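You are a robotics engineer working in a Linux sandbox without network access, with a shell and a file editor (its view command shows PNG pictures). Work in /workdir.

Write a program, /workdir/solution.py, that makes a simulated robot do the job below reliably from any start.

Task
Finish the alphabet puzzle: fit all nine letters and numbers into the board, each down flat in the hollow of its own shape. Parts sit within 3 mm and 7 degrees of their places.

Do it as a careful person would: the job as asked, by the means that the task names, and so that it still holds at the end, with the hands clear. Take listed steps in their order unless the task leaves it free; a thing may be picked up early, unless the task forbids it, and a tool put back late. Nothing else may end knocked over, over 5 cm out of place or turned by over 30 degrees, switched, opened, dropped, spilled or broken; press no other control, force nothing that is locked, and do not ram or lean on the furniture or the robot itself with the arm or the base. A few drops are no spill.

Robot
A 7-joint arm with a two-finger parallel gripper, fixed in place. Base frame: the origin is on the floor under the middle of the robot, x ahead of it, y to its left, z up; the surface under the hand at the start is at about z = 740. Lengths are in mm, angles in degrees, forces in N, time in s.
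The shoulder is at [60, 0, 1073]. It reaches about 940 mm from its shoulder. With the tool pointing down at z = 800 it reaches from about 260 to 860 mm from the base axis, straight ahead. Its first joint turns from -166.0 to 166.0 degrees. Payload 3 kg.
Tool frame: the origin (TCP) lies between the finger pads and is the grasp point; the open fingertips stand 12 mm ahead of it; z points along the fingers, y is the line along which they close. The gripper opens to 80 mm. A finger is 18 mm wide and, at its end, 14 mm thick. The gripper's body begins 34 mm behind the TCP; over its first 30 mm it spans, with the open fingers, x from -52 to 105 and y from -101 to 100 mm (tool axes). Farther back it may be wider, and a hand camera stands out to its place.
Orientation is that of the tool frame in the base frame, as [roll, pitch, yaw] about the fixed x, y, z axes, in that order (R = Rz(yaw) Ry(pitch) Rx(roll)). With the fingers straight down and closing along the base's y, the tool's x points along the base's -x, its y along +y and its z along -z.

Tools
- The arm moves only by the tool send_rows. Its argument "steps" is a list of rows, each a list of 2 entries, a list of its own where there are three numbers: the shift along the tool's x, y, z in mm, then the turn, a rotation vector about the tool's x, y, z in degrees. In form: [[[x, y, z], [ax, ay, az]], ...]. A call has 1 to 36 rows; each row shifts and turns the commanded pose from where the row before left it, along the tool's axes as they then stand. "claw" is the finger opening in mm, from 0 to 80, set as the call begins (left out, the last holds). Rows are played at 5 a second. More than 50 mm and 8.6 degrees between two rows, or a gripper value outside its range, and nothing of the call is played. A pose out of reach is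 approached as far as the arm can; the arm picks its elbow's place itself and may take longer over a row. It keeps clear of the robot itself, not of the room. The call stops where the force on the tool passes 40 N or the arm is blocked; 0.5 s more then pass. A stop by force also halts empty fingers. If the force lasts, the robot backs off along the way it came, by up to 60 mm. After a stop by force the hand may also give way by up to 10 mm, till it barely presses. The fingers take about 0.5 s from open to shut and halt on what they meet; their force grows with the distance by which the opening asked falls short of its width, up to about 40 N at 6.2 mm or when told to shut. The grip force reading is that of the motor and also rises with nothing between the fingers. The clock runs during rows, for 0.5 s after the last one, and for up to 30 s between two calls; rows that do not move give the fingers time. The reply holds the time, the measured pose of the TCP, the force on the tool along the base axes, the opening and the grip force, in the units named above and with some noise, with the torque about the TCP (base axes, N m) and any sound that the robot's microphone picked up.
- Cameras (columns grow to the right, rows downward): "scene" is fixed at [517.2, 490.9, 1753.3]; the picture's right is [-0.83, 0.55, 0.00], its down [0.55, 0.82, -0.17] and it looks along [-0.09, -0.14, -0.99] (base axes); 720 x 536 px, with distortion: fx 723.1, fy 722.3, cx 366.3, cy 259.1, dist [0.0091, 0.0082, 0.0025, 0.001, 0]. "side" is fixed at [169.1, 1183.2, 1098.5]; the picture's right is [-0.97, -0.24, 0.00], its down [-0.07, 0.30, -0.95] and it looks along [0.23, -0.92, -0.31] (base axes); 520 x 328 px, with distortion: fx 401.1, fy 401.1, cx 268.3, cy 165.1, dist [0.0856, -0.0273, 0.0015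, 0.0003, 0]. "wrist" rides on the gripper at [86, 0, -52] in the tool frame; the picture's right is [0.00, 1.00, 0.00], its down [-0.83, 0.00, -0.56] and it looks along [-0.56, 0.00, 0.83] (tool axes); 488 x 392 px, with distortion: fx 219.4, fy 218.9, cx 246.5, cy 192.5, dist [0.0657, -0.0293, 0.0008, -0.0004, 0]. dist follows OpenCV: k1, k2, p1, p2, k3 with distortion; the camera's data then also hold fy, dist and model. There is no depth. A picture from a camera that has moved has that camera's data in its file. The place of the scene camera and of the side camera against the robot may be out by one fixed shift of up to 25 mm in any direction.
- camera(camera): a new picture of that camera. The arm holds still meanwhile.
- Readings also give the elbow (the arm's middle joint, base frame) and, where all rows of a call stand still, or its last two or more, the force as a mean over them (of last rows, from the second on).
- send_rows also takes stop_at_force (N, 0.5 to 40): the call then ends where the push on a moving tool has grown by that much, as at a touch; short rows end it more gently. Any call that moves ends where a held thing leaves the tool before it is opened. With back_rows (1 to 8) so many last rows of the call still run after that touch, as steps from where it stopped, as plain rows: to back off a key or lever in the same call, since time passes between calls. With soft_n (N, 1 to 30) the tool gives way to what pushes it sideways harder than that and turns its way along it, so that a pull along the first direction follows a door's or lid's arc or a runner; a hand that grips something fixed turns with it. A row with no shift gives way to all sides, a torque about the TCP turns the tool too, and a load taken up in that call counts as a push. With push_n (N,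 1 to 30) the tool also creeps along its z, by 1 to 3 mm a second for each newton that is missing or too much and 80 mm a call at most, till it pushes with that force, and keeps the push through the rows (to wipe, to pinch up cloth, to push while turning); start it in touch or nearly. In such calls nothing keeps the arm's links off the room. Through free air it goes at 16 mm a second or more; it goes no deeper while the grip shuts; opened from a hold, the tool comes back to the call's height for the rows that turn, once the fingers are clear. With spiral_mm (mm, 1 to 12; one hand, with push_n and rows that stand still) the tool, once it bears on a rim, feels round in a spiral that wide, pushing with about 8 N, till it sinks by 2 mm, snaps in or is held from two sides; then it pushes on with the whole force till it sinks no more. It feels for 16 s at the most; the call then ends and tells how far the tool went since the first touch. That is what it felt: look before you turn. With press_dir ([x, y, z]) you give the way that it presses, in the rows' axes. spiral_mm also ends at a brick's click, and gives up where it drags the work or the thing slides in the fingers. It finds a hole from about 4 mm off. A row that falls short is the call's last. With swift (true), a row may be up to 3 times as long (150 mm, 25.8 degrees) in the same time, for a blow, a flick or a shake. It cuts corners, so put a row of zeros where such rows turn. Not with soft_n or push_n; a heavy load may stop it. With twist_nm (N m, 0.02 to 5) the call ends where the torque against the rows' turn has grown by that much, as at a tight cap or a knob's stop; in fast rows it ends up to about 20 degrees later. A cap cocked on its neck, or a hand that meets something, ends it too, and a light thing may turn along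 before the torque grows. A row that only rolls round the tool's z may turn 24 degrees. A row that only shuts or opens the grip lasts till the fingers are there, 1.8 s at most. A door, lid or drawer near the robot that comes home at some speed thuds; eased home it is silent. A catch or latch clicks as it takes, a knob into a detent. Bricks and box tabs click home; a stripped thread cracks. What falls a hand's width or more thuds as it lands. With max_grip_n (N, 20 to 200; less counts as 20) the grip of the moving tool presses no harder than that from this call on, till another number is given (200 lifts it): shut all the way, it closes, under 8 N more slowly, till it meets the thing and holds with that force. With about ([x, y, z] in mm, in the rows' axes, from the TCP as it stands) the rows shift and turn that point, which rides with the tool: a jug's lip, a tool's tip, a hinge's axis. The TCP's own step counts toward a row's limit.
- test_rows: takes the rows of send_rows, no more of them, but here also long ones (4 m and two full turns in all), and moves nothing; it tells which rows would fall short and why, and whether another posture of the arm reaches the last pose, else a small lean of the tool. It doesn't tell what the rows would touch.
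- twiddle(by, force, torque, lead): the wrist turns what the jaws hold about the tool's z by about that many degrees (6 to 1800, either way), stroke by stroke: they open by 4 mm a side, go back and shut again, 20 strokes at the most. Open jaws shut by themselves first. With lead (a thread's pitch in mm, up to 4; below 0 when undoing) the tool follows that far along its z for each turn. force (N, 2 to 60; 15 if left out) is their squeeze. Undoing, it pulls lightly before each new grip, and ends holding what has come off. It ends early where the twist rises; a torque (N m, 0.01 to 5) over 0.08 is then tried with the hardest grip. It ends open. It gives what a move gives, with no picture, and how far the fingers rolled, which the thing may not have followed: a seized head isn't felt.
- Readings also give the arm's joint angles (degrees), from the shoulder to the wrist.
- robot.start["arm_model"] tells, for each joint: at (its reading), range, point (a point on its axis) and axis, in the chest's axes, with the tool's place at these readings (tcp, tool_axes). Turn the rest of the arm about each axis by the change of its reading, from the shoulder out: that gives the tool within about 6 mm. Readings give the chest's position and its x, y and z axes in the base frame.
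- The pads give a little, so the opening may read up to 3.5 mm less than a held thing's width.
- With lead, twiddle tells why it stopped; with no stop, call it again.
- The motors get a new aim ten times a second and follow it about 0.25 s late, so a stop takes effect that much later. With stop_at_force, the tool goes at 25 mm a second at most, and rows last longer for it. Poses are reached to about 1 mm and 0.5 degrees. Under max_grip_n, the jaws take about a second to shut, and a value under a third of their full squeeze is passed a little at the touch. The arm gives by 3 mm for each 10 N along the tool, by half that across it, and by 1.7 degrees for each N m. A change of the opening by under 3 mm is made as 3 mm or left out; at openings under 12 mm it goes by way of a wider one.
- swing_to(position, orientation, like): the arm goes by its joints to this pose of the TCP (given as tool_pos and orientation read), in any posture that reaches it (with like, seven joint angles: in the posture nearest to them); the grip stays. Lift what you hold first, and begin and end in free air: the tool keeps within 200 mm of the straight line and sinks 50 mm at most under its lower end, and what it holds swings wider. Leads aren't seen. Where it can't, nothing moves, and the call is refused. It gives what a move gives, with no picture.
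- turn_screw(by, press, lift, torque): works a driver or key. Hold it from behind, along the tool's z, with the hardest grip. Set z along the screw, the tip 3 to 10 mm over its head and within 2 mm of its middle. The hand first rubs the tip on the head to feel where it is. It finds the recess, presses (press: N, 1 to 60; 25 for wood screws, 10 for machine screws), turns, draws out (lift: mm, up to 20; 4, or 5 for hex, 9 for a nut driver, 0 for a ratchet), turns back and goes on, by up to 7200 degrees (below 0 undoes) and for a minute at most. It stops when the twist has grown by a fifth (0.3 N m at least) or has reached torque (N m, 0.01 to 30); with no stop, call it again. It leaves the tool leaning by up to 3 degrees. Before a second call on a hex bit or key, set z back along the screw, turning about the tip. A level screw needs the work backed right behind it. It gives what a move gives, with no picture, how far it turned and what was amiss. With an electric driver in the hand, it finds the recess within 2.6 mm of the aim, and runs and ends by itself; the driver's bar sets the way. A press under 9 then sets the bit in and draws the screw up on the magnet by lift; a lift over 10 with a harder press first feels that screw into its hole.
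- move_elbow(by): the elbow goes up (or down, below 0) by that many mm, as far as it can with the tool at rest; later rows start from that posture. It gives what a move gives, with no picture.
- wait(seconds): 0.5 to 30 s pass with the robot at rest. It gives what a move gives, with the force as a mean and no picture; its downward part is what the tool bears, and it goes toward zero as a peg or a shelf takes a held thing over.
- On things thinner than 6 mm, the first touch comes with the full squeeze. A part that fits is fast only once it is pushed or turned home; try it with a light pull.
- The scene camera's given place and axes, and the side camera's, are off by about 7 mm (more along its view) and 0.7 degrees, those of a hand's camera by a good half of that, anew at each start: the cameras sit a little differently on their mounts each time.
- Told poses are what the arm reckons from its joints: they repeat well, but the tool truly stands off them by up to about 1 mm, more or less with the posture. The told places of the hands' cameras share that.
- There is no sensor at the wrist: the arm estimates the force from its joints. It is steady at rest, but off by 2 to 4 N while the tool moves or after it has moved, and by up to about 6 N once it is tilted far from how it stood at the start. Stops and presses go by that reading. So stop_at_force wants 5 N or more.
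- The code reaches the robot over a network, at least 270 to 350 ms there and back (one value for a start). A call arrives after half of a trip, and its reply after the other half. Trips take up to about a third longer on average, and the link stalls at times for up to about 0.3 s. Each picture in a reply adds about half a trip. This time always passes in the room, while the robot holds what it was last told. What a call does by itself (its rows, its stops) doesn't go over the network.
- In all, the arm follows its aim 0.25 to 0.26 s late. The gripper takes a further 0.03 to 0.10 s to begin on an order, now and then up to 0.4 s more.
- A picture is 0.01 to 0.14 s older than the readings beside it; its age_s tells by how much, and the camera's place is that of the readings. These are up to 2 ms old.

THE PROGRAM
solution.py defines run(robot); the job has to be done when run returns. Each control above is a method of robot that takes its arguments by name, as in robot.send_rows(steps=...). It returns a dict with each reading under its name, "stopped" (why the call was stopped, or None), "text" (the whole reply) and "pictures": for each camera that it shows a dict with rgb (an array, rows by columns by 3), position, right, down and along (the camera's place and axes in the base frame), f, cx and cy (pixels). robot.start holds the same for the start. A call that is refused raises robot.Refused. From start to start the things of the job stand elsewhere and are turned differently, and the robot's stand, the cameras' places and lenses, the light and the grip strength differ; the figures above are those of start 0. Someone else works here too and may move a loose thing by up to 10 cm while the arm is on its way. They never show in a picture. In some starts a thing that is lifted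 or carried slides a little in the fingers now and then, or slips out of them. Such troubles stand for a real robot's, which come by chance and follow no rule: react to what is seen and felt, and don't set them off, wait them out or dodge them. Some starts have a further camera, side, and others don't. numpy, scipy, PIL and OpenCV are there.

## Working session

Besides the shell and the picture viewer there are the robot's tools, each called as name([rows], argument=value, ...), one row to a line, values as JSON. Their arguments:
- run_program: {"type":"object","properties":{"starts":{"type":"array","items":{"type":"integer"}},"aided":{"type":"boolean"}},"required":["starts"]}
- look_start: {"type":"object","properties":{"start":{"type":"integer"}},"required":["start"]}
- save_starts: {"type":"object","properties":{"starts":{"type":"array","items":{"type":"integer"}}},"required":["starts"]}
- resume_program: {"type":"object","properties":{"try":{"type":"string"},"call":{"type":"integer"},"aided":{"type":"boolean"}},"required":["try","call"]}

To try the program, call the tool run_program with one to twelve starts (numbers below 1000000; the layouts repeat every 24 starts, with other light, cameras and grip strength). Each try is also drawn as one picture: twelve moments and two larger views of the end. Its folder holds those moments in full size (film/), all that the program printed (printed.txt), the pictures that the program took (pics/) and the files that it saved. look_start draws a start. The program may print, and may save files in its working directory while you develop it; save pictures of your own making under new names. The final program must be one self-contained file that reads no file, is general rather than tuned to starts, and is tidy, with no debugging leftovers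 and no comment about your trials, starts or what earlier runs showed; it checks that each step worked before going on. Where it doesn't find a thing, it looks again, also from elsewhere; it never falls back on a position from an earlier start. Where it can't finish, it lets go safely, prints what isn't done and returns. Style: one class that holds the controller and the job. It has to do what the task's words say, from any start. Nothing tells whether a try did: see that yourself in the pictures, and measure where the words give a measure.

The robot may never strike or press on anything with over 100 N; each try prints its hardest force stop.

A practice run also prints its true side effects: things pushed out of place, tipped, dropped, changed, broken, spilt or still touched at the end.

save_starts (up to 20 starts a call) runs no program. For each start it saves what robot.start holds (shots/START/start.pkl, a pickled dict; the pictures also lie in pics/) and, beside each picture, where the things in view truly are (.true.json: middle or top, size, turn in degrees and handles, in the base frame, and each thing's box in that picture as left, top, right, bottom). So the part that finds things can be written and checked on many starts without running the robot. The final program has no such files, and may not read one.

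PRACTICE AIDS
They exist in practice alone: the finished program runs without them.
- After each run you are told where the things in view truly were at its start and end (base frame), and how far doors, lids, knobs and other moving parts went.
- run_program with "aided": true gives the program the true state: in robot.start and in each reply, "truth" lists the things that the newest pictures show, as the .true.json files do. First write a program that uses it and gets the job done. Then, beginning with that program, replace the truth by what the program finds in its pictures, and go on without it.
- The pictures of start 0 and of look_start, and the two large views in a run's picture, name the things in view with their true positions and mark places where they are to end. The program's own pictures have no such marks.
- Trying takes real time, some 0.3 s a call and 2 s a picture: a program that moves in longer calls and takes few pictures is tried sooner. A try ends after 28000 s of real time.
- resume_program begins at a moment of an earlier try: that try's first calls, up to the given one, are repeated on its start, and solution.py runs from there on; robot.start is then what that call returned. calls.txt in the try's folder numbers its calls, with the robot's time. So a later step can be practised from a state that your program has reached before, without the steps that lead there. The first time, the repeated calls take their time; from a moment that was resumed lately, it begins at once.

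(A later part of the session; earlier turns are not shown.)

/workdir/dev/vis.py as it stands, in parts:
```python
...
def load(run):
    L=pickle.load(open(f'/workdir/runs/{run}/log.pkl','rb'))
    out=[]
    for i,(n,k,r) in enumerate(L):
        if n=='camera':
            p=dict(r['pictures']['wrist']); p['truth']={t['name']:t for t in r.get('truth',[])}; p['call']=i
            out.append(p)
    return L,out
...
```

```bash
cd /workdir; cat dev/vis.py dev/model.py dev/fitboard.py dev/ba2.py dev/fitpieces.py; cat solution.py | head -150
```

```text
import pickle, numpy as np, cv2
from scipy.spatial.transform import Rotation as Rot
def load(run):
    L=pickle.load(open(f'/workdir/runs/{run}/log.pkl','rb'))
    out=[]
    for i,(n,k,r) in enumerate(L):
        if n=='camera':
            p=dict(r['pictures']['wrist']); p['truth']={t['name']:t for t in r.get('truth',[])}; p['call']=i
            out.append(p)
    return L,out
def campose(p,d=np.zeros(6)):
    R=np.c_[p['right'],p['down'],p['along']]
    U,_,V=np.linalg.svd(R); R=U@V
    return np.array(p['position'])+R@d[:3], R@Rot.from_rotvec(np.radians(d[3:6])).as_matrix()
def project(p,X,d=np.zeros(6),intr=np.zeros(6)):
    c,R=campose(p,d); Y=(X-c)@R
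    x=Y[...,0]/Y[...,2]; y=Y[...,1]/Y[...,2]; r2=x*x+y*y
    k1,k2,p1,p2,k3=p['dist']; k1=k1+intr[4]; k2=k2+intr[5]
    g=1+r2*(k1+r2*(k2+r2*k3))
    return np.stack([(p['f']+intr[0])*(x*g+2*p1*x*y+p2*(r2+2*x*x))+p['cx']+intr[2], (p['fy']+intr[1])*(y*g+p1*(r2+2*y*y)+2*p2*x*y)+p['cy']+intr[3]],-1)
def rectify(p,c,yaw,z,w,h,s,d=np.zeros(6)):
    xs=(np.arange(int(w*s))+.5)/s-w/2; ys=h/2-(np.arange(int(h*s))+.5)/s
    x,y=np.meshgrid(xs,ys); a=np.radians(yaw)
    X=np.stack([c[0]+x*np.cos(a)-y*np.sin(a),c[1]+x*np.sin(a)+y*np.cos(a),np.full_like(x,z)],-1)
    uv=project(p,X,d).astype(np.float32)
    return cv2.remap(p['rgb'][...,::-1].copy(),uv[...,0],uv[...,1],cv2.INTER_CUBIC)
def grid(im,w,h,s,step=10):
    im=im.copy()
    for x in np.arange(-(w//2//step)*step,w/2,step):
        u=int((x+w/2)*s); im[:,u]=(im[:,u]*.6+(255*.4 if x else 0)).astype(np.uint8)
    for y in np.arange(-(h//2//step)*step,h/2,step):
        v=min(int((h/2-y)*s),im.shape[0]-1); im[v]=(im[v]*.6+(255*.4 if y else 0)).astype(np.uint8)
    return im
from vis import *
from scipy.optimize import least_squares
from scipy import ndimage as ndi
np.set_printoptions(precision=2,suppress=True,linewidth=200)
def arc(cx,cy,rx,ry,a0,a1,n=None):
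    n=n or 25
    t=np.radians(np.linspace(a0,a1,n)); return np.c_[cx+rx*np.cos(t),cy+ry*np.sin(t)]
A_=np.array
# name: (params, builder -> list of polylines, filler polygon)
G={
'A':([18,-21,21,-8.8],lambda p:[A_([[-p[0],p[1]],[0,p[2]],[p[0],p[1]]]),A_([[-p[0]*(p[2]-p[3])/(p[2]-p[1]),p[3]],[p[0]*(p[2]-p[3])/(p[2]-p[1]),p[3]]])]),
'B':([-14.5,21,-21,.6,1.5,10.2,3.5,11],lambda p:[np.r_[[[p[0],p[2]],[p[0],p[1]]],arc(p[4],(p[1]+p[3])/2,p[5],(p[1]-p[3])/2,90,-90),[[p[0],p[3]]],arc(p[6],(p[2]+p[3])/2,p[7],(p[3]-p[2])/2,90,-90),[[p[0],p[2]]]]]),
'C':([3,0,19,21,46,314],lambda p:[arc(*p,49)]),
'a':([-.5,0,13,13,13.5,-14,14],lambda p:[arc(*p[:4],0,360,49),A_([[p[4],p[5]],[p[4],p[6]]])]),
'b':([.5,-8,13,13,-13.5,-21,21],lambda p:[arc(*p[:4],0,360,49),A_([[p[4],p[5]],[p[4],p[6]]])]),
'c':([2.5,0,13.5,14.5,52,308],lambda p:[arc(*p,49)]),
'1':([0,21,-21,-12,12,-12,12],lambda p:[A_([[p[5],p[6]],[p[0],p[1]],[p[0],p[2]]]),A_([[p[3],p[2]],[p[4],p[2]]])]),
'2':([0,9.5,12,11.5,165,-45,-13,-21,13.5],lambda p:[np.r_[arc(*p[:6],37),[[p[6],p[7]],[p[8],p[7]]]]]),
'3':([-1,11,11,10,150,-90,-1,-10,13.5,11,90,-150],lambda p:[arc(*p[:6],37),arc(*p[6:],37)]),
}
NAMES=list(G)
TRUE=dict(zip(NAMES,['pink capital letter','yellow capital letter','green capital letter','red small letter','orange small letter','blue small letter','purple number','blue number','red number']))
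CELL={n:np.array([85*(i%3-1),68*(1-i//3)],float) for i,n in enumerate(NAMES)}
def skel_dist(lines,X):
    a=np.concatenate([l[:-1] for l in lines]); b=np.concatenate([l[1:] for l in lines]); d=b-a
    sh=X.shape[:-1]; X=X.reshape(-1,2)
    px=X[:,:1]-a[:,0]; py=X[:,1:]-a[:,1]
    t=np.clip((px*d[:,0]+py*d[:,1])/np.maximum((d*d).sum(1),1e-9),0,1)
    return np.sqrt(((px-t*d[:,0])**2+(py-t*d[:,1])**2).min(1)).reshape(sh)
def sdf_grid(lines,r,fill=True,res=.2,half=40):
    g=np.arange(-half,half+res/2,res); X=np.stack(np.meshgrid(g,g),-1)
    D=np.concatenate([skel_dist(lines,X[i:i+50]) for i in range(0,len(g),50)])-r
    if fill:
        m=ndi.binary_fill_holes(D<0)
        inner=-(ndi.distance_transform_edt(m)*res-res/2)
        D=np.where(m&(inner<-1.5),np.minimum(inner,-1.5),np.where(m,np.minimum(D,0),D))
    return D
def look(D,X,res=.2,half=40):
    return ndi.map_coordinates(D,[(X[...,1]+half)/res,(X[...,0]+half)/res],order=1,mode='nearest')
def outline(D,step=1.,res=.2,half=40):
    c=max(cv2.findContours((D<0).astype(np.uint8),cv2.RETR_EXTERNAL,cv2.CHAIN_APPROX_NONE)[0],key=len)[:,0]*res-half
    s=np.r_[0,np.cumsum(np.linalg.norm(np.diff(c,axis=0),axis=1))]
    X=c[np.searchsorted(s,np.arange(0,s[-1],step))]
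    for _ in range(2):
        N=np.c_[look(D,X+[.3,0])-look(D,X-[.3,0]),look(D,X+[0,.3])-look(D,X-[0,.3])]; m=np.linalg.norm(N,axis=1); N/=m[:,None]
        X=X-N*look(D,X)[:,None]
    ok=m>.57
    return X[ok],N[ok]
def Rz(a):
    c,s=np.cos(np.radians(a)),np.sin(np.radians(a)); return np.array([[c,-s,0],[s,c,0],[0,0,1]])
def undist(p,uv,intr=np.zeros(6)):
    x0=(uv[:,0]-p['cx']-intr[2])/(p['f']+intr[0]); y0=(uv[:,1]-p['cy']-intr[3])/(p['fy']+intr[1]); x,y=x0,y0
    k1,k2,p1,p2,k3=p['dist']; k1=k1+intr[4]; k2=k2+intr[5]
    for _ in range(10):
        r2=x*x+y*y; g=1+r2*(k1+r2*(k2+r2*k3))
        x,y=(x0-2*p1*x*y-p2*(r2+2*x*x))/g,(y0-p1*(r2+2*y*y)-2*p2*x*y)/g
    return np.c_[x,y,np.ones_like(x)]
def sample(im,uv):
    return cv2.remap(im,uv[...,0].astype(np.float32),uv[...,1].astype(np.float32),cv2.INTER_CUBIC,borderMode=cv2.BORDER_REPLICATE)
def img_normals(p,X,Tn,N,d):
    uv=project(p,X,d); t=project(p,X+.1*Tn,d)-uv; n=np.c_[t[:,1],-t[:,0]]; n/=np.linalg.norm(n,axis=1)[:,None]
    o=project(p,X+.1*N,d)-uv; k=(o*n).sum(1)
    return uv,n*np.sign(k)[:,None],np.abs(k)*10
def in_view(p,uv,X,d,m=5):
    c,R=campose(p,d); Y=(X-c)@R; h,w=p['rgb'].shape[:2]
    ok=(Y[:,2]>20)&(np.hypot(Y[:,0],Y[:,1])<1.5*Y[:,2])&(uv[:,0]>m)&(uv[:,0]<w-1-m)&(uv[:,1]>m)&(uv[:,1]<h-1-m)
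    return ok
def peak(g,ts):
    i=np.clip(g.argmax(1),1,g.shape[1]-2); r=np.arange(len(g)); a,b,c=g[r,i-1],g[r,i],g[r,i+1]
    return ts[i]+np.clip(.5*(a-c)/np.minimum(a-2*b+c,-1e-9),-1,1)*(ts[1]-ts[0]),b,(i>1)&(i<g.shape[1]-2)
from model import *
L,P=load('005_start1'); P=P[:44]
t=P[0]['truth']['puzzle board']
DEP=6.
par={n:np.array(G[n][0],float) for n in NAMES}; cell={n:CELL[n].copy() for n in NAMES}
rad=6.9
B=np.array([581,-11,754.,-85]); d=np.zeros(6)
def measure(p,dp,Ds,OL,span):
    im=p['rgb'].astype(np.float32)[...,0].copy(); out=[]
    Rb=Rz(B[3]); c,_=campose(p,dp); cb=(c-B[:3])@Rb
    for n in NAMES:
        X,N=OL[n]; Xc=X+cell[n]
        near=((cb[:2]-Xc)*N).sum(1)/cb[2]
        for z,sel in ((0,near>.03),(-DEP,near<-.35)):
            X3=np.c_[Xc[sel],np.full(sel.sum(),z)]; N3=np.c_[N[sel],np.zeros(sel.sum())]
            if not len(X3): continue
            # the floor must be visible just inside
            Q=X3-N3*2.0; ok=np.ones(len(Q),bool)
            for zz in (0,-3,-6):
                q=cb+(Q-cb)*((zz-cb[2])/(Q[:,2:]-cb[2])); ok&=look(Ds[n],q[:,:2]-cell[n])<-.8
            W=X3@Rb.T+B[:3]; Nw=N3@Rb.T
            uv,nn,sc=img_normals(p,W,np.cross([0,0,1],Nw),Nw,dp)
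            ok&=in_view(p,uv,W,dp)&(uv[:,1]<250)&(sc>.8)
            if ok.sum()<2: continue
            uv,nn,sc=uv[ok],nn[ok],sc[ok]
            ts=np.arange(-span,span+.01,.25)
            g=sample(im,uv[:,None]+nn[:,None]*(ts+.5)[:,None])-sample(im,uv[:,None]+nn[:,None]*(ts-.5)[:,None])
            s,v,good=peak(g,ts); good&=v>8
            out.append((n,z,(uv+nn*s[:,None])[good],sc[good],X3[ok][good],N3[ok][good]))
    return out
def res_rigid(p,M,dp,Bp,intr=np.zeros(6)):
    c,R=campose(p,dp); Rb=Rz(Bp[3]); cb=(c-Bp[:3])@Rb
    uv=np.concatenate([m[2] for m in M]); sc=np.concatenate([m[3] for m in M]); X=np.concatenate([m[4] for m in M]); N=np.concatenate([m[5] for m in M])
    r=undist(p,uv,intr)@R.T@Rb
    q=cb+r*((X[:,2]-cb[2])/r[:,2])[:,None]
    return ((q-X)*N).sum(1)*sc
def build():
    Ds={n:sdf_grid(G[n][1](par[n]),rad) for n in NAMES}; return Ds,{n:outline(Ds[n]) for n in NAMES}
if __name__=='__main__':
    Ds,OL=build()
    for span in (10,8,5,3,2):
        M=[measure(p,d,Ds,OL,span) for p in P]
        f=lambda v:np.concatenate([res_rigid(p,m,v[:6],v[6:]) for p,m in zip(P,M)])
        o=least_squares(f,np.r_[d,B],loss='cauchy',f_scale=span/5); d,B=o.x[:6],o.x[6:]
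        print(span,d,B,len(o.fun),np.median(abs(o.fun)))
    dps=[d.copy() for p in P]; intr=np.zeros(6)
    for it in range(4):
        M=[measure(p,dp,Ds,OL,2) for p,dp in zip(P,dps)]
        for i,p in enumerate(P):
            o=least_squares(lambda v:np.r_[res_rigid(p,M[i],v,B),(v-d)/[.5,.5,.5,.1,.1,.1]*.5],dps[i],loss='cauchy',f_scale=.4); dps[i]=o.x
        print('per picture dev',(np.array(dps)-d).std(0))
        M=[measure(p,dp,Ds,OL,2) for p,dp in zip(P,dps)]
        for n in NAMES:
            Q=[];S=[];Z=[]
            for p,dp,m in zip(P,dps,M):
                c,R=campose(p,dp); Rb=Rz(B[3]); cb=(c-B[:3])@Rb
                for k in m:
                    if k[0]==n and len(k[2]):
                        r=undist(p,k[2])@R.T@Rb; q=cb+r*((k[1]-cb[2])/r[:,2])[:,None]; Q.append(q[:,:2]-cell[n]); S.append(k[3]); Z.append(q[:,2])
            Q=np.concatenate(Q);S=np.concatenate(S);Z=np.concatenate(Z); top=Z>-1
            f=lambda v:np.r_[((skel_dist(G[n][1](v[:-1]),Q)-v[-1])*S)[top],(v[:-1]-G[n][0])*.1]
            o=least_squares(f,np.r_[par[n],rad],loss='cauchy',f_scale=.4); par[n]=o.x[:-1]
            e=skel_dist(G[n][1](par[n]),Q)-o.x[-1]
            print(n,o.x,top.sum(),'mad px %.3f'%np.median(abs(o.fun)),'floor bias mm %.2f mad %.2f'%(np.median(e[~top]),np.median(abs(e[~top]))))
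            if it==3: np.save(f'/tmp/hq_{NAMES.index(n)}.npy',np.c_[Q,e,top])
        Ds,OL=build()
    M=[measure(p,dp,Ds,OL,2) for p,dp in zip(P,dps)]
    f=lambda v:np.concatenate([res_rigid(p,m,v[:6],v[6:10],v[10:]) for p,m in zip(P,M)])
    o=least_squares(f,np.r_[d,B,np.zeros(6)],loss='cauchy',f_scale=.5); print('with intr',o.x,np.median(abs(o.fun)))
    f=lambda v:np.concatenate([res_rigid(p,m,v[:6],v[6:10]) for p,m in zip(P,M)])
    o=least_squares(f,np.r_[d,B],loss='cauchy',f_scale=.5); print('without',o.x,np.median(abs(o.fun)))
    for p,dp in zip(P,dps): print((campose(p,dp)[0]-campose(p,o.x[:6])[0]),(dp-o.x[:6])[3:])
    pickle.dump((par,o.x,dps),open('board_fit.pkl','wb'))
import sys, fitboard as F
from fitboard import *
_,x,dps,_,_=pickle.load(open('board_ba0.pkl','rb'))
par.update({k:np.array(v,float) for k,v in {'A':[18,-21,21,-9],'B':[-14.5,21,-21,0,.5,11,2.5,12],'C':[3,0,19,21,48,312],'a':[-.5,0,13,13,13.5,-14,14],'b':[.5,-8,13,13,-13.5,-21,21],'c':[3,0,14,14.5,55,305],'1':[0,21,-21,-12,12,-12,12],'2':[-.5,9.5,12.5,11.5,160,-45,-13.5,-21,13.5],'3':[-1,10.5,12,10.5,150,-90,-1,-10.5,13.5,10.5,90,-150]}.items()})
for n in NAMES: cell[n]=cell[n]*[1,69/68]+[.7,0]
d=x[:6].copy(); F.B=B=x[6:].copy(); dev=np.array(dps)-d; intr=np.zeros(6); dep=np.array([6.]); radv=np.array([6.95]); size=np.array([135.,110.])
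k=18; iR=k; iD=k+1; iS=k+2; iC=k+4; iB=k+10; iP=k+14; NP=iP+6*len(P)
def qof(p,uv,z,dp,B):
    c,R=campose(p,dp); Rb=Rz(B[3]); cb=(c-B[:3])@Rb
    r=undist(p,uv)@R.T@Rb
    return (cb+r*((z-cb[2])/r[:,2])[:,None])[:,:2]
def border(p,dp):
    X=[];N=[]
    for a in (0,1):
        for s in (-1,1):
            for t in np.arange(-size[1-a]+15,size[1-a]-14,2):
                x=[0,0,0];n=[0,0,0];x[a]=s*size[a];x[1-a]=t;n[a]=s;X.append(x);N.append(n)
    X=np.array(X);N=np.array(N,float);Rb=Rz(B[3]); c,_=campose(p,dp); cb=(c-B[:3])@Rb
    W=X@Rb.T+B[:3];Nw=N@Rb.T
    uv,nn,sc=img_normals(p,W,np.cross([0,0,1],Nw),Nw,dp)
    ok=in_view(p,uv,W,dp)&(uv[:,1]<250)&(sc>.6)&(((cb-X)*N).sum(1)<-5)
    if ok.sum()<3: return []
    uv,nn,sc=uv[ok],nn[ok],sc[ok]; im=p['rgb'].astype(np.float32); im=(im[...,2]-im[...,0]).copy()
    ts=np.arange(-3,3.01,.25)
    g=sample(im,uv[:,None]+nn[:,None]*(ts+.5)[:,None])-sample(im,uv[:,None]+nn[:,None]*(ts-.5)[:,None])
    s,v,good=peak(g,ts); good&=v>8
    return [('edge',0,(uv+nn*s[:,None])[good],sc[good],X[ok][good],N[ok][good])]
for it in range(8):
    F.rad=radv[0]; Ds,OL=build()
    H=np.zeros((NP,NP)); g=np.zeros(NP); allr=[]; dump=[]
    for i,p in enumerate(P):
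        M=[m for m in measure(p,d+dev[i],Ds,OL,2.5)+border(p,d+dev[i]) if len(m[2])]
        uv=np.concatenate([m[2] for m in M]); sc=np.concatenate([m[3] for m in M]); X=np.concatenate([m[4] for m in M]); N=np.concatenate([m[5] for m in M])[:,:2]
        nm=np.concatenate([[(NAMES+['edge']).index(m[0])]*len(m[2]) for m in M]); fl=X[:,2]<-1
        q=qof(p,uv,-dep[0]*fl,d+dev[i],B); J=np.zeros((len(q),NP)); r=((q-X[:,:2])*N).sum(1)
        for j,n in enumerate(NAMES):
            s=nm==j; J[s,2*j:2*j+2]=-N[s]
        J[nm<9,iR]=-1; J[nm==9,iS:iS+2]=-abs(N[nm==9])
        J[:,iD]=((qof(p,uv,-(dep[0]+.01)*fl,d+dev[i],B)-q)*N).sum(1)/.01
        for a in range(6):
            e=np.eye(6)[a]*1e-3
            J[:,iC+a]=J[:,iP+6*i+a]=((qof(p,uv,-dep[0]*fl,d+dev[i]+e,B)-q)*N).sum(1)/1e-3
        for a in range(4): J[:,iB+a]=((qof(p,uv,-dep[0]*fl,d+dev[i],B+np.eye(4)[a]*1e-3)-q)*N).sum(1)/1e-3
        dump.append(np.c_[q,r,fl,nm])
        r*=sc; J*=sc[:,None]; w=1/(1+(r/.4)**2)/.5**2*np.where(fl,.3,1); allr.append(r)
        H+=J.T@(J*w[:,None]); g+=J.T@(w*r)
    pr=np.zeros(NP); cur=np.zeros(NP)
    pr[iP:]=np.tile(1/np.array([.5,.5,.5,.1,.1,.1]),len(P)); cur[iP:]=dev.ravel()
    pr[iB+2]=100; cur[iB+2]=B[2]-754.4
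    st=-np.linalg.solve(H+np.diag(pr**2+1e-6),g+pr**2*cur)
    for j,n in enumerate(NAMES): cell[n]=cell[n]+st[2*j:2*j+2]
    radv+=st[iR]; dep+=st[iD]; size+=st[iS:iS+2]; d+=st[iC:iC+6]; B+=st[iB:iB+4]; dev+=st[iP:].reshape(-1,6)
    print(it,'mad %.3f'%np.median(abs(np.concatenate(allr))),'rad',radv,'dep',dep,'size',size,'d',d,'B',B,'dev',dev.std(0))
for n in NAMES: print(n,cell[n])
D=np.concatenate(dump)
pickle.dump((par,cell,d,B),open('ba2.pkl','wb'))
im=np.full((1400,1700,3),255,np.uint8)
for x,y,r,fl,n in D:
    if not fl:
        c=int(np.clip(r/.4,-1,1)*255); cv2.circle(im,(int(850+6*x),int(700-6*y)),2,(max(0,-c),0 if abs(c)>128 else 160,max(0,c)),-1)
cv2.imwrite('/tmp/a.png',im)
import core
from core import *
from model import load, TRUE, NAMES, pickle
np.set_printoptions(precision=2,suppress=True,linewidth=200)
L,P=load('005_start1'); _,_,d,B=pickle.load(open('ba2.pkl','rb'))
K=Core(); rows=[]; tiles=[]
for i,n in enumerate(NAMES):
    sh=K.shapes[n]; V=[K.make_view(p) for p in P[44+8*i:52+8*i]]
    for v in V: v.pose=v.told@K.frame(d[:3],d[3:])
    t=P[44+8*i]['truth'][TRUE[n]]; T=K.frame([*t['centre'][:2],744.4],[0,0,t['yaw']])
    fd=lambda v,T,s:K.piece_edges(v,sh,T,s)
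    f=K.fit(fd,V,T,[10,10,3,.01,.01,20],(8,5,3,2))
    print(n,K.twist(np.linalg.inv(T)@f.pose),'%.2f'%f.support,'mad %.2f'%np.median(abs(f.errors)))
    for v in V:
        g=K.fit(fd,[v],f.pose,[10,10,.01,.01,.01,20],(3,2,2))
        h=K.fit(fd,[v],f.pose,[10,10,10,10,10,20],(3,2,2))
        if not g.count: continue
        c=K.frame([0,0,9]); dl=lambda q:K.twist(np.linalg.inv(f.pose@c)@q.pose@c)
        print('    ',dl(g),'%.2f'%g.support,dl(h),'%.2f'%h.support)
        e=g.sets[0]; r=K.misfit(e,g.pose)/e.gain
        eye=K.apply(np.linalg.inv(g.pose),v.pose[:3,3]); s=eye-e.points; 
        top=e.points[:,2]>9; sphi=(e.points[:,2]-np.where(top,HEIGHT-FILLET,FILLET))/FILLET
        rows.append(np.c_[np.full(len(r),i),r,top,sphi])
        if len(tiles)<2*(i+1):
            u0=e.uv.mean(0).astype(int)-75; S=4
            im=cv2.warpAffine(v.rgb[...,::-1].astype(np.uint8),np.float32([[S,0,-S*u0[0]],[0,S,-S*u0[1]]]),(600,600),flags=cv2.INTER_CUBIC)
            for q,rr in zip(e.uv,K.misfit(e,g.pose)): cv2.circle(im,tuple(((q-u0)*S).round().astype(int)),1,(255,255,255) if abs(rr)<.8 else (0,0,0),-1)
            tiles.append(im)
R=np.concatenate(rows)
for lo,hi in zip(np.arange(-1,1,.2),np.arange(-.8,1.1,.2)):
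    m=(R[:,3]>lo)&(R[:,3]<hi)
    print('sinphi %.1f'%lo,m.sum(),'model-minus-seen mm %.2f'%np.median(R[m,1]),[float(np.median(R[m&(R[:,0]==i),1]).round(2)) for i in range(9)])
cv2.imwrite('/tmp/a.png',cv2.resize(np.vstack([np.hstack(tiles[i*4:i*4+4]) for i in range(4)]),None,fx=.8,fy=.8,interpolation=cv2.INTER_AREA))
import pickle, time
import numpy as np
from scipy.spatial.transform import Rotation as Rot

def pose_of(r):
    return np.array(r['tool_pos'],float), Rot.from_euler('xyz', r['orientation'], degrees=True).as_matrix()

def down(yaw, lean=0):
    # tool x points to azimuth yaw; lean about tool y
    c,s=np.cos(np.radians(yaw)),np.sin(np.radians(yaw))
    R=np.array([[c,s,0],[s,-c,0],[0,0,-1.0]])
    return R@Rot.from_rotvec([0,np.radians(lean),0]).as_matrix()

class X:
    def __init__(s, robot):
        s.robot=robot; s.r=robot.start; s.log=[('start',None,robot.start)]
    def call(s,name,**k):
        t=time.time()
        r=getattr(s.robot,name)(**k)
        s.log.append((name,k,r))
        if 'tool_pos' in r: s.r=r
        print(name,{a:b for a,b in k.items() if a!='steps'},len(k.get('steps',[])),'|',r['text'].replace('\n','; ')[:420],list(r.get('pictures',{})), '%.1fs'%(time.time()-t))
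        return r
    def rows(s,p,R,step=45,turn=8):
        p0,R0=pose_of(s.r)
        rv=Rot.from_matrix(R0.T@R).as_rotvec()
        n=int(max(1,np.ceil(np.linalg.norm(p-p0)/step),np.ceil(np.degrees(np.linalg.norm(rv))/turn)))
        rows=[];Rk=R0
        for i in range(n):
            rows.append([(Rk.T@(p-p0)/n).tolist(),(np.degrees(rv)/n).tolist()])
            Rk=Rk@Rot.from_rotvec(rv/n).as_matrix()
        return rows
    def go(s,p,R,step=45,turn=8,**k):
        p=np.array(p,float)
        rows=s.rows(p,R,step,turn)
        for i in range(0,len(rows),36):
            r=s.call('send_rows',steps=rows[i:i+36],**k)
        p1,R1=pose_of(r)
        print('   err',(p1-p).round(2),np.degrees(Rot.from_matrix(R.T@R1).as_rotvec()).round(2))
        return r
    def save(s):
        pickle.dump(s.log,open('log.pkl','wb'))
    def az(s,p): return np.degrees(np.arctan2(p[1],p[0]-60))
    def cur(s):
        p,R=pose_of(s.r)
        y=R[:,1]; yaw=np.degrees(np.arctan2(y[0],-y[1]))
        dy=(yaw-s.az(p)-180+135)%360-135
        Rl=down(yaw).T@R
        return p,dy,np.degrees(np.arctan2(Rl[0,2],Rl[2,2]))
    def goc(s,p,dy,lean=0,step=45,turn=8,**k):
        p=np.array(p,float); p0,dy0,l0=s.cur(); _,R0=pose_of(s.r)
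        n=int(max(1,np.ceil(np.linalg.norm(p-p0)/step),np.ceil((np.hypot(abs(dy-dy0)+abs(s.az(p)-s.az(p0)),lean-l0)+.5)/turn)))
        rows=[];pk,Rk=p0,R0
        for i in range(1,n+1):
            t=i/n; pn=p0+(p-p0)*t; Rn=down(s.az(pn)+180+dy0+(dy-dy0)*t,l0+(lean-l0)*t)
            rows.append([(Rk.T@(pn-pk)).tolist(),np.degrees(Rot.from_matrix(Rk.T@Rn).as_rotvec()).tolist()]); pk,Rk=pn,Rn
        for i in range(0,len(rows),36):
            r=s.call('send_rows',steps=rows[i:i+36],**k)
        p1,R1=pose_of(r)
        print('   err',(p1-p).round(2),np.degrees(Rot.from_matrix(Rk.T@R1).as_rotvec()).round(2))
        return r
    def view(s,c,dy,off,z,lean=0):
        c=np.array(c[:2],float)
        R=down(s.az(c)+180+dy)
        p=np.r_[c-R[:2,0]*off,z]
        s.goc(p,dy+s.az(c)-s.az(p),lean)
        s.call('wait',seconds=0.5)
        s.call('camera',camera='wrist')
def run(robot):
    x=X(robot)
    th={t['name']:t for t in robot.start['truth']}
    b=np.array(th['puzzle board']['centre'],float)
    rng=np.random.default_rng(0)
    Z=[[0,0,0],[0,0,0]]
    try:
        for p,dy in (([b[0],b[1]],0),([b[0]+60,b[1]+60],100),([b[0]-60,b[1]],-70)):
            x.goc(np.r_[p,830],dy)
            x.call('wait',seconds=1)
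            for i in range(8):
                x.call('send_rows',steps=[[list(rng.uniform(-.6,.6,2))+[0],[0,0,rng.uniform(-.5,.5)]]])
            for i in range(2):
                x.call('send_rows',steps=[Z])
            for i in range(4):
                x.call('send_rows',steps=[[[0,0,2],[0,0,0]]])
            for i in range(2):
                x.call('send_rows',steps=[[[0,0,1],[0,0,0]]]*8)
            for i in range(2):
                x.call('send_rows',steps=[[[0,0,1],[0,0,0]]]*8,stop_at_force=6)
            x.call('send_rows',steps=[[[0,0,-40],[0,0,0]]])
            x.call('move_elbow',by=150)
        az=np.radians(x.az(b))
        for dy,lean in ((0,0),(180,0),(180,15),(180,30),(90,0)):
            x.goc(np.r_[b[:2],850],dy,lean)
            x.call('move_elbow',by=150)
            p0,R0=pose_of(x.r)
            for rr in range(770,890,10):
                p=np.array([60+rr*np.cos(az),rr*np.sin(az),764])
                r=x.call('test_rows',steps=[[(R0.T@(p-p0)).tolist(),[0,0,0]]])
                print('TEST',dy,lean,rr,r['text'])
                if 'short' in r['text']: break
        x.goc(np.r_[b[:2],850],180,28)
        for rr in (800,840,855,865):
            x.goc([60+rr*np.cos(az),rr*np.sin(az),800],180,28)
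            x.call('camera',camera='side')
    finally:
        x.save()
```

View /workdir/start0/pics/000_scene.png

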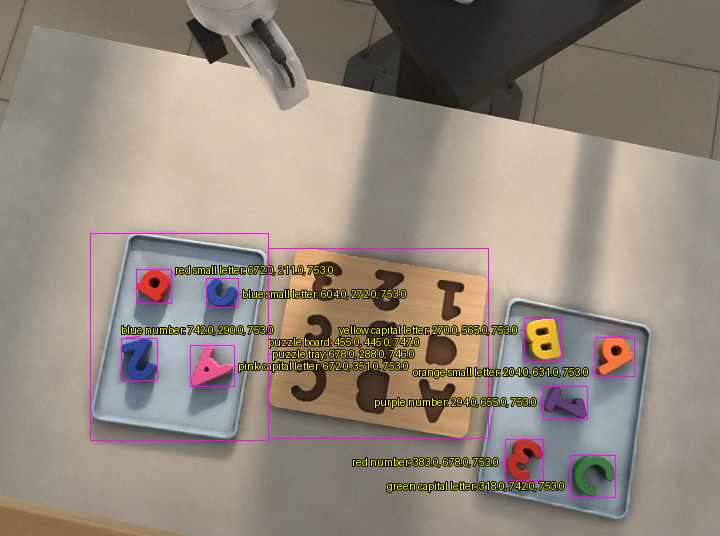

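View /workdir/start0/pics/000_wrist.png

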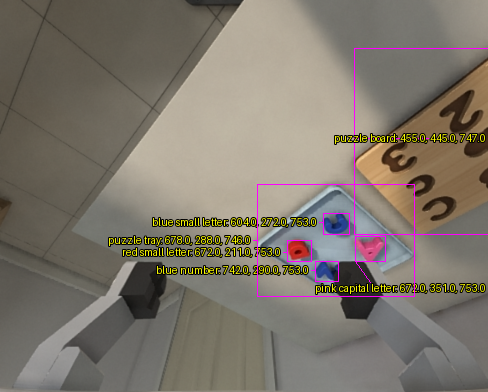

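```bash
cd /workdir/dev; python -c "
import pickle,numpy as np,json,glob
from scipy.spatial.transform import Rotation as R
for i in (0,1,5,17):
    s=pickle.load(open(f'../shots/{i}/start.pkl','rb'))
    if i==0:
        print(s.keys()); print(s['arm_model']); print({k:v for k,v in s['pictures']['wrist'].items() if k!='rgb'})
    print(s['tool_pos'],s['chest position'],s['joint angles'],list(s['pictures']))
print(open(glob.glob('../shots/0/pics/*scene.true.json')[0]).read()[:900])
L=pickle.load(open('../runs/006_start2/log.pkl','rb'))
for n,k,r in L[1:4]: print(n,{a:b for a,b in r.items() if a not in('truth',)})
"; ls ../runs/006_start2 ../runs/006_start2/pics | head -30
```

```text
dict_keys(['stopped', 'text', 'clock', 'tool_pos', 'orientation', 'contact_force', 'ft_torque', 'grip_width', 'grasp_force', 'joint angles', 'elbow', 'chest position', 'chest axes', 'pictures', 'arm_model'])
{'at': [16.86, -26.83, 0.89, 156.17, 0.51, 50.66, 17.32], 'range': [[-164.0, 164.0], [-99.0, 99.0], [-164.0, 164.0], [6.0, 174.0], [-164.0, 164.0], [-33.0, 179.0], [-209.0, 119.0]], 'point': [[60.0, 0.0, 0.0], [60.0, 0.0, 0.0], [-76.5, -41.4, 282.0], [-6.4, -18.8, 319.2], [326.8, 85.9, 139.6], [326.8, 85.9, 139.6], [410.8, 112.1, 32.6]], 'axis': [[0.0, 0.0, 1.0], [-0.29, 0.957, 0.0], [-0.432, -0.1309, 0.8923], [-0.3033, 0.9529, -0.007], [0.7383, 0.2303, -0.6339], [-0.2979, 0.9546, -0.0001], [0.0, -0.0001, -1.0]], 'slides': [False, False, False, False, False, False, False], 'tcp': [410.8, 112.1, -67.4], 'tool_axes': [[-1.0, -0.0002, 0.0], [-0.0002, 1.0, -0.0001], [0.0, -0.0001, -1.0]]}
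{'position': array([ 324.2,  112.8, 1058.8]), 'right': array([-3.e-04,  1.e+00, -1.e-03]), 'down': array([0.8275, 0.0009, 0.5615]), 'along': array([ 5.615e-01, -6.000e-04, -8.275e-01]), 'f': 219.4, 'cx': 246.5, 'cy': 192.5, 'fy': 218.9, 'dist': array([ 0.0657, -0.0293,  0.0008, -0.0004,  0.    ]), 'model': 'radial', 'age_s': 0.054}
[410.9, 112.0, 1005.6] [0.1, -0.1, 1073.1] [16.9, -26.8, 0.9, 156.2, 0.5, 50.7, 17.3] ['scene', 'wrist', 'side']
[281.2, -361.7, 992.6] [0.0, -0.0, 1072.9] [-57.3, -15.0, -1.3, 147.8, -0.5, 47.2, -58.2] ['scene', 'wrist', 'side']
[487.2, 179.5, 1019.2] [-0.0, 0.0, 1073.1] [22.8, -10.7, 0.0, 138.8, 0.0, 51.8, 22.8] ['scene', 'wrist', 'side']
[382.0, 152.6, 1001.6] [0.1, 0.0, 1072.9] [24.2, -28.9, 1.2, 158.4, 0.7, 50.5, 24.8] ['scene', 'wrist', 'side']
{"time_s": 0.0, "things": [{"name": "puzzle board", "centre": [455.0, 445.0, 747.0], "size": [270.0, 220.0, 14.0], "yaw": -43.0, "tilt": 0, "foot_top_z": [740.0, 754.0], "box": [268, 248, 488, 438]}, {"name": "pink capital letter", "centre": [672.0, 351.0, 753.0], "size": [48.0, 54.0, 18.0], "yaw": -76.0, "tilt": 0, "foot_top_z": [744.0, 762.0], "box": [190, 345, 234, 386]}, {"name": "yellow capital letter", "centre": [270.0, 565.0, 753.0], "size": [41.0, 54.0, 18.0], "yaw": -25.0, "tilt": 0, "foot_top_z": [744.0, 762.0], "box": [524, 318, 561, 361]}, {"name": "green capital letter", "centre": [318.0, 742.0, 753.0], "size": [44.0, 54.0, 18.0], "yaw": 95.0, "tilt": 0, "foot_top_z": [744.0, 762.0], "box": [571, 455, 615, 497]}, {"name": "red small letter", "centre": [672.0, 211.0, 753.0], "size": [39.0, 40.0, 18.0], "yaw": 24.0, "tilt": 0, "foot_top_z": [744.0, 762.0], "box": [136, 269, 17
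send_rows {'stopped': None, 'text': "clock: 2.9\ntool_pos: [434.7, 503.4, 830.0]\norientation: [-179.6, -0.1, -126.5]\ncontact_force: [-0.1, -1.5, 0.7]\nft_torque: [0.11, 0.02, 0.02]\ngrip_width: 80.1\ngrasp_force: 0.0\njoint angles: [37.1, 34.6, 16.9, 109.2, -16.0, 38.7, 10.3]\nelbow: [240.0, 167.1, 1288.1]\njoints allow a turn about the tool's z of: [150.0, -240.0]\nchest position: [0.0, -0.2, 1072.8]\nchest axes: [[1.0, 0.0001, 0.0], [-0.0001, 1.0, 0.0], [0.0, 0.0, 1.0]]", 'clock': 2.9, 'tool_pos': [434.7, 503.4, 830.0], 'orientation': [-179.6, -0.1, -126.5], 'contact_force': [-0.1, -1.5, 0.7], 'ft_torque': [0.11, 0.02, 0.02], 'grip_width': 80.1, 'grasp_force': 0.0, 'joint angles': [37.1, 34.6, 16.9, 109.2, -16.0, 38.7, 10.3], 'elbow': [240.0, 167.1, 1288.1], "joints allow a turn about the tool's z of": [150.0, -240.0], 'chest position': [0.0, -0.2, 1072.8], 'chest axes': [[1.0, 0.0001, 0.0], [-0.0001, 1.0, 0.0], [0.0, 0.0, 1.0]], 'pictures': {}}
wait {'stopped': None, 'text': 'clock: 4.7\ntool_pos: [434.3, 503.0, 829.7]\norientation: [-179.7, 0.0, -126.6]\ncontact_force: [-0.2, -0.2, 1.6]\nmean force: [-0.24, 0.01, 1.59]\nft_torque: [0.03, 0.12, 0.03]\ngrip_width: 80.1\ngrasp_force: 0.0\njoint angles: [37.1, 34.5, 16.9, 109.4, -15.9, 38.3, 10.3]\nelbow: [240.1, 166.1, 1288.9]\nchest position: [0.0, -0.2, 1072.8]\nchest axes: [[1.0, 0.0, 0.0], [0.0, 1.0, 0.0], [0.0, 0.0, 1.0]]', 'clock': 4.7, 'tool_pos': [434.3, 503.0, 829.7], 'orientation': [-179.7, 0.0, -126.6], 'contact_force': [-0.2, -0.2, 1.6], 'mean force': [-0.24, 0.01, 1.59], 'ft_torque': [0.03, 0.12, 0.03], 'grip_width': 80.1, 'grasp_force': 0.0, 'joint angles': [37.1, 34.5, 16.9, 109.4, -15.9, 38.3, 10.3], 'elbow': [240.1, 166.1, 1288.9], 'chest position': [0.0, -0.2, 1072.8], 'chest axes': [[1.0, 0.0, 0.0],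 [0.0, 1.0, 0.0], [0.0, 0.0, 1.0]], 'pictures': {}}
send_rows {'stopped': None, 'text': "clock: 5.8\ntool_pos: [434.7, 502.3, 829.4]\norientation: [-179.7, 0.0, -126.6]\ncontact_force: [-0.2, -0.1, 1.6]\nft_torque: [0.04, 0.07, -0.03]\ngrip_width: 80.1\ngrasp_force: 0.1\njoint angles: [37.0, 34.4, 16.9, 109.5, -15.9, 38.2, 10.2]\nelbow: [240.1, 166.1, 1288.9]\njoints allow a turn about the tool's z of: [150.0, -240.0]\nchest position: [0.0, -0.2, 1072.8]\nchest axes: [[1.0, 0.0, 0.0], [0.0, 1.0, 0.0], [0.0, 0.0, 1.0]]", 'clock': 5.8, 'tool_pos': [434.7, 502.3, 829.4], 'orientation': [-179.7, 0.0, -126.6], 'contact_force': [-0.2, -0.1, 1.6], 'ft_torque': [0.04, 0.07, -0.03], 'grip_width': 80.1, 'grasp_force': 0.1, 'joint angles': [37.0, 34.4, 16.9, 109.5, -15.9, 38.2, 10.2], 'elbow': [240.1, 166.1, 1288.9], "joints allow a turn about the tool's z of": [150.0, -240.0], 'chest position': [0.0, -0.2, 1072.8], 'chest axes': [[1.0, 0.0, 0.0], [0.0, 1.0, 0.0], [0.0, 0.0, 1.0]], 'pictures': {}}
../runs/006_start2:
calls.txt
film
film.png
log.pkl
pics
printed.txt
solution.py

../runs/006_start2/pics:
000_scene.json
000_scene.png
000_side.json
000_side.png
000_wrist.json
000_wrist.png
136_side.json
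136_side.png
138_side.json
138_side.png
140_side.json
140_side.png
142_side.json
142_side.png
```

```bash
cd /workdir/dev; python -c "
import pickle,numpy as np,cv2
T=[]
for i in range(24):
    s=pickle.load(open(f'../shots/{i}/start.pkl','rb'))
    T.append(cv2.resize(s['pictures']['scene']['rgb'][...,::-1],(400,298),interpolation=cv2.INTER_AREA))
cv2.imwrite('/tmp/a.png',np.vstack([np.hstack(T[i*4:i*4+4]) for i in range(6)]))
"
```

```text
(no output)
```

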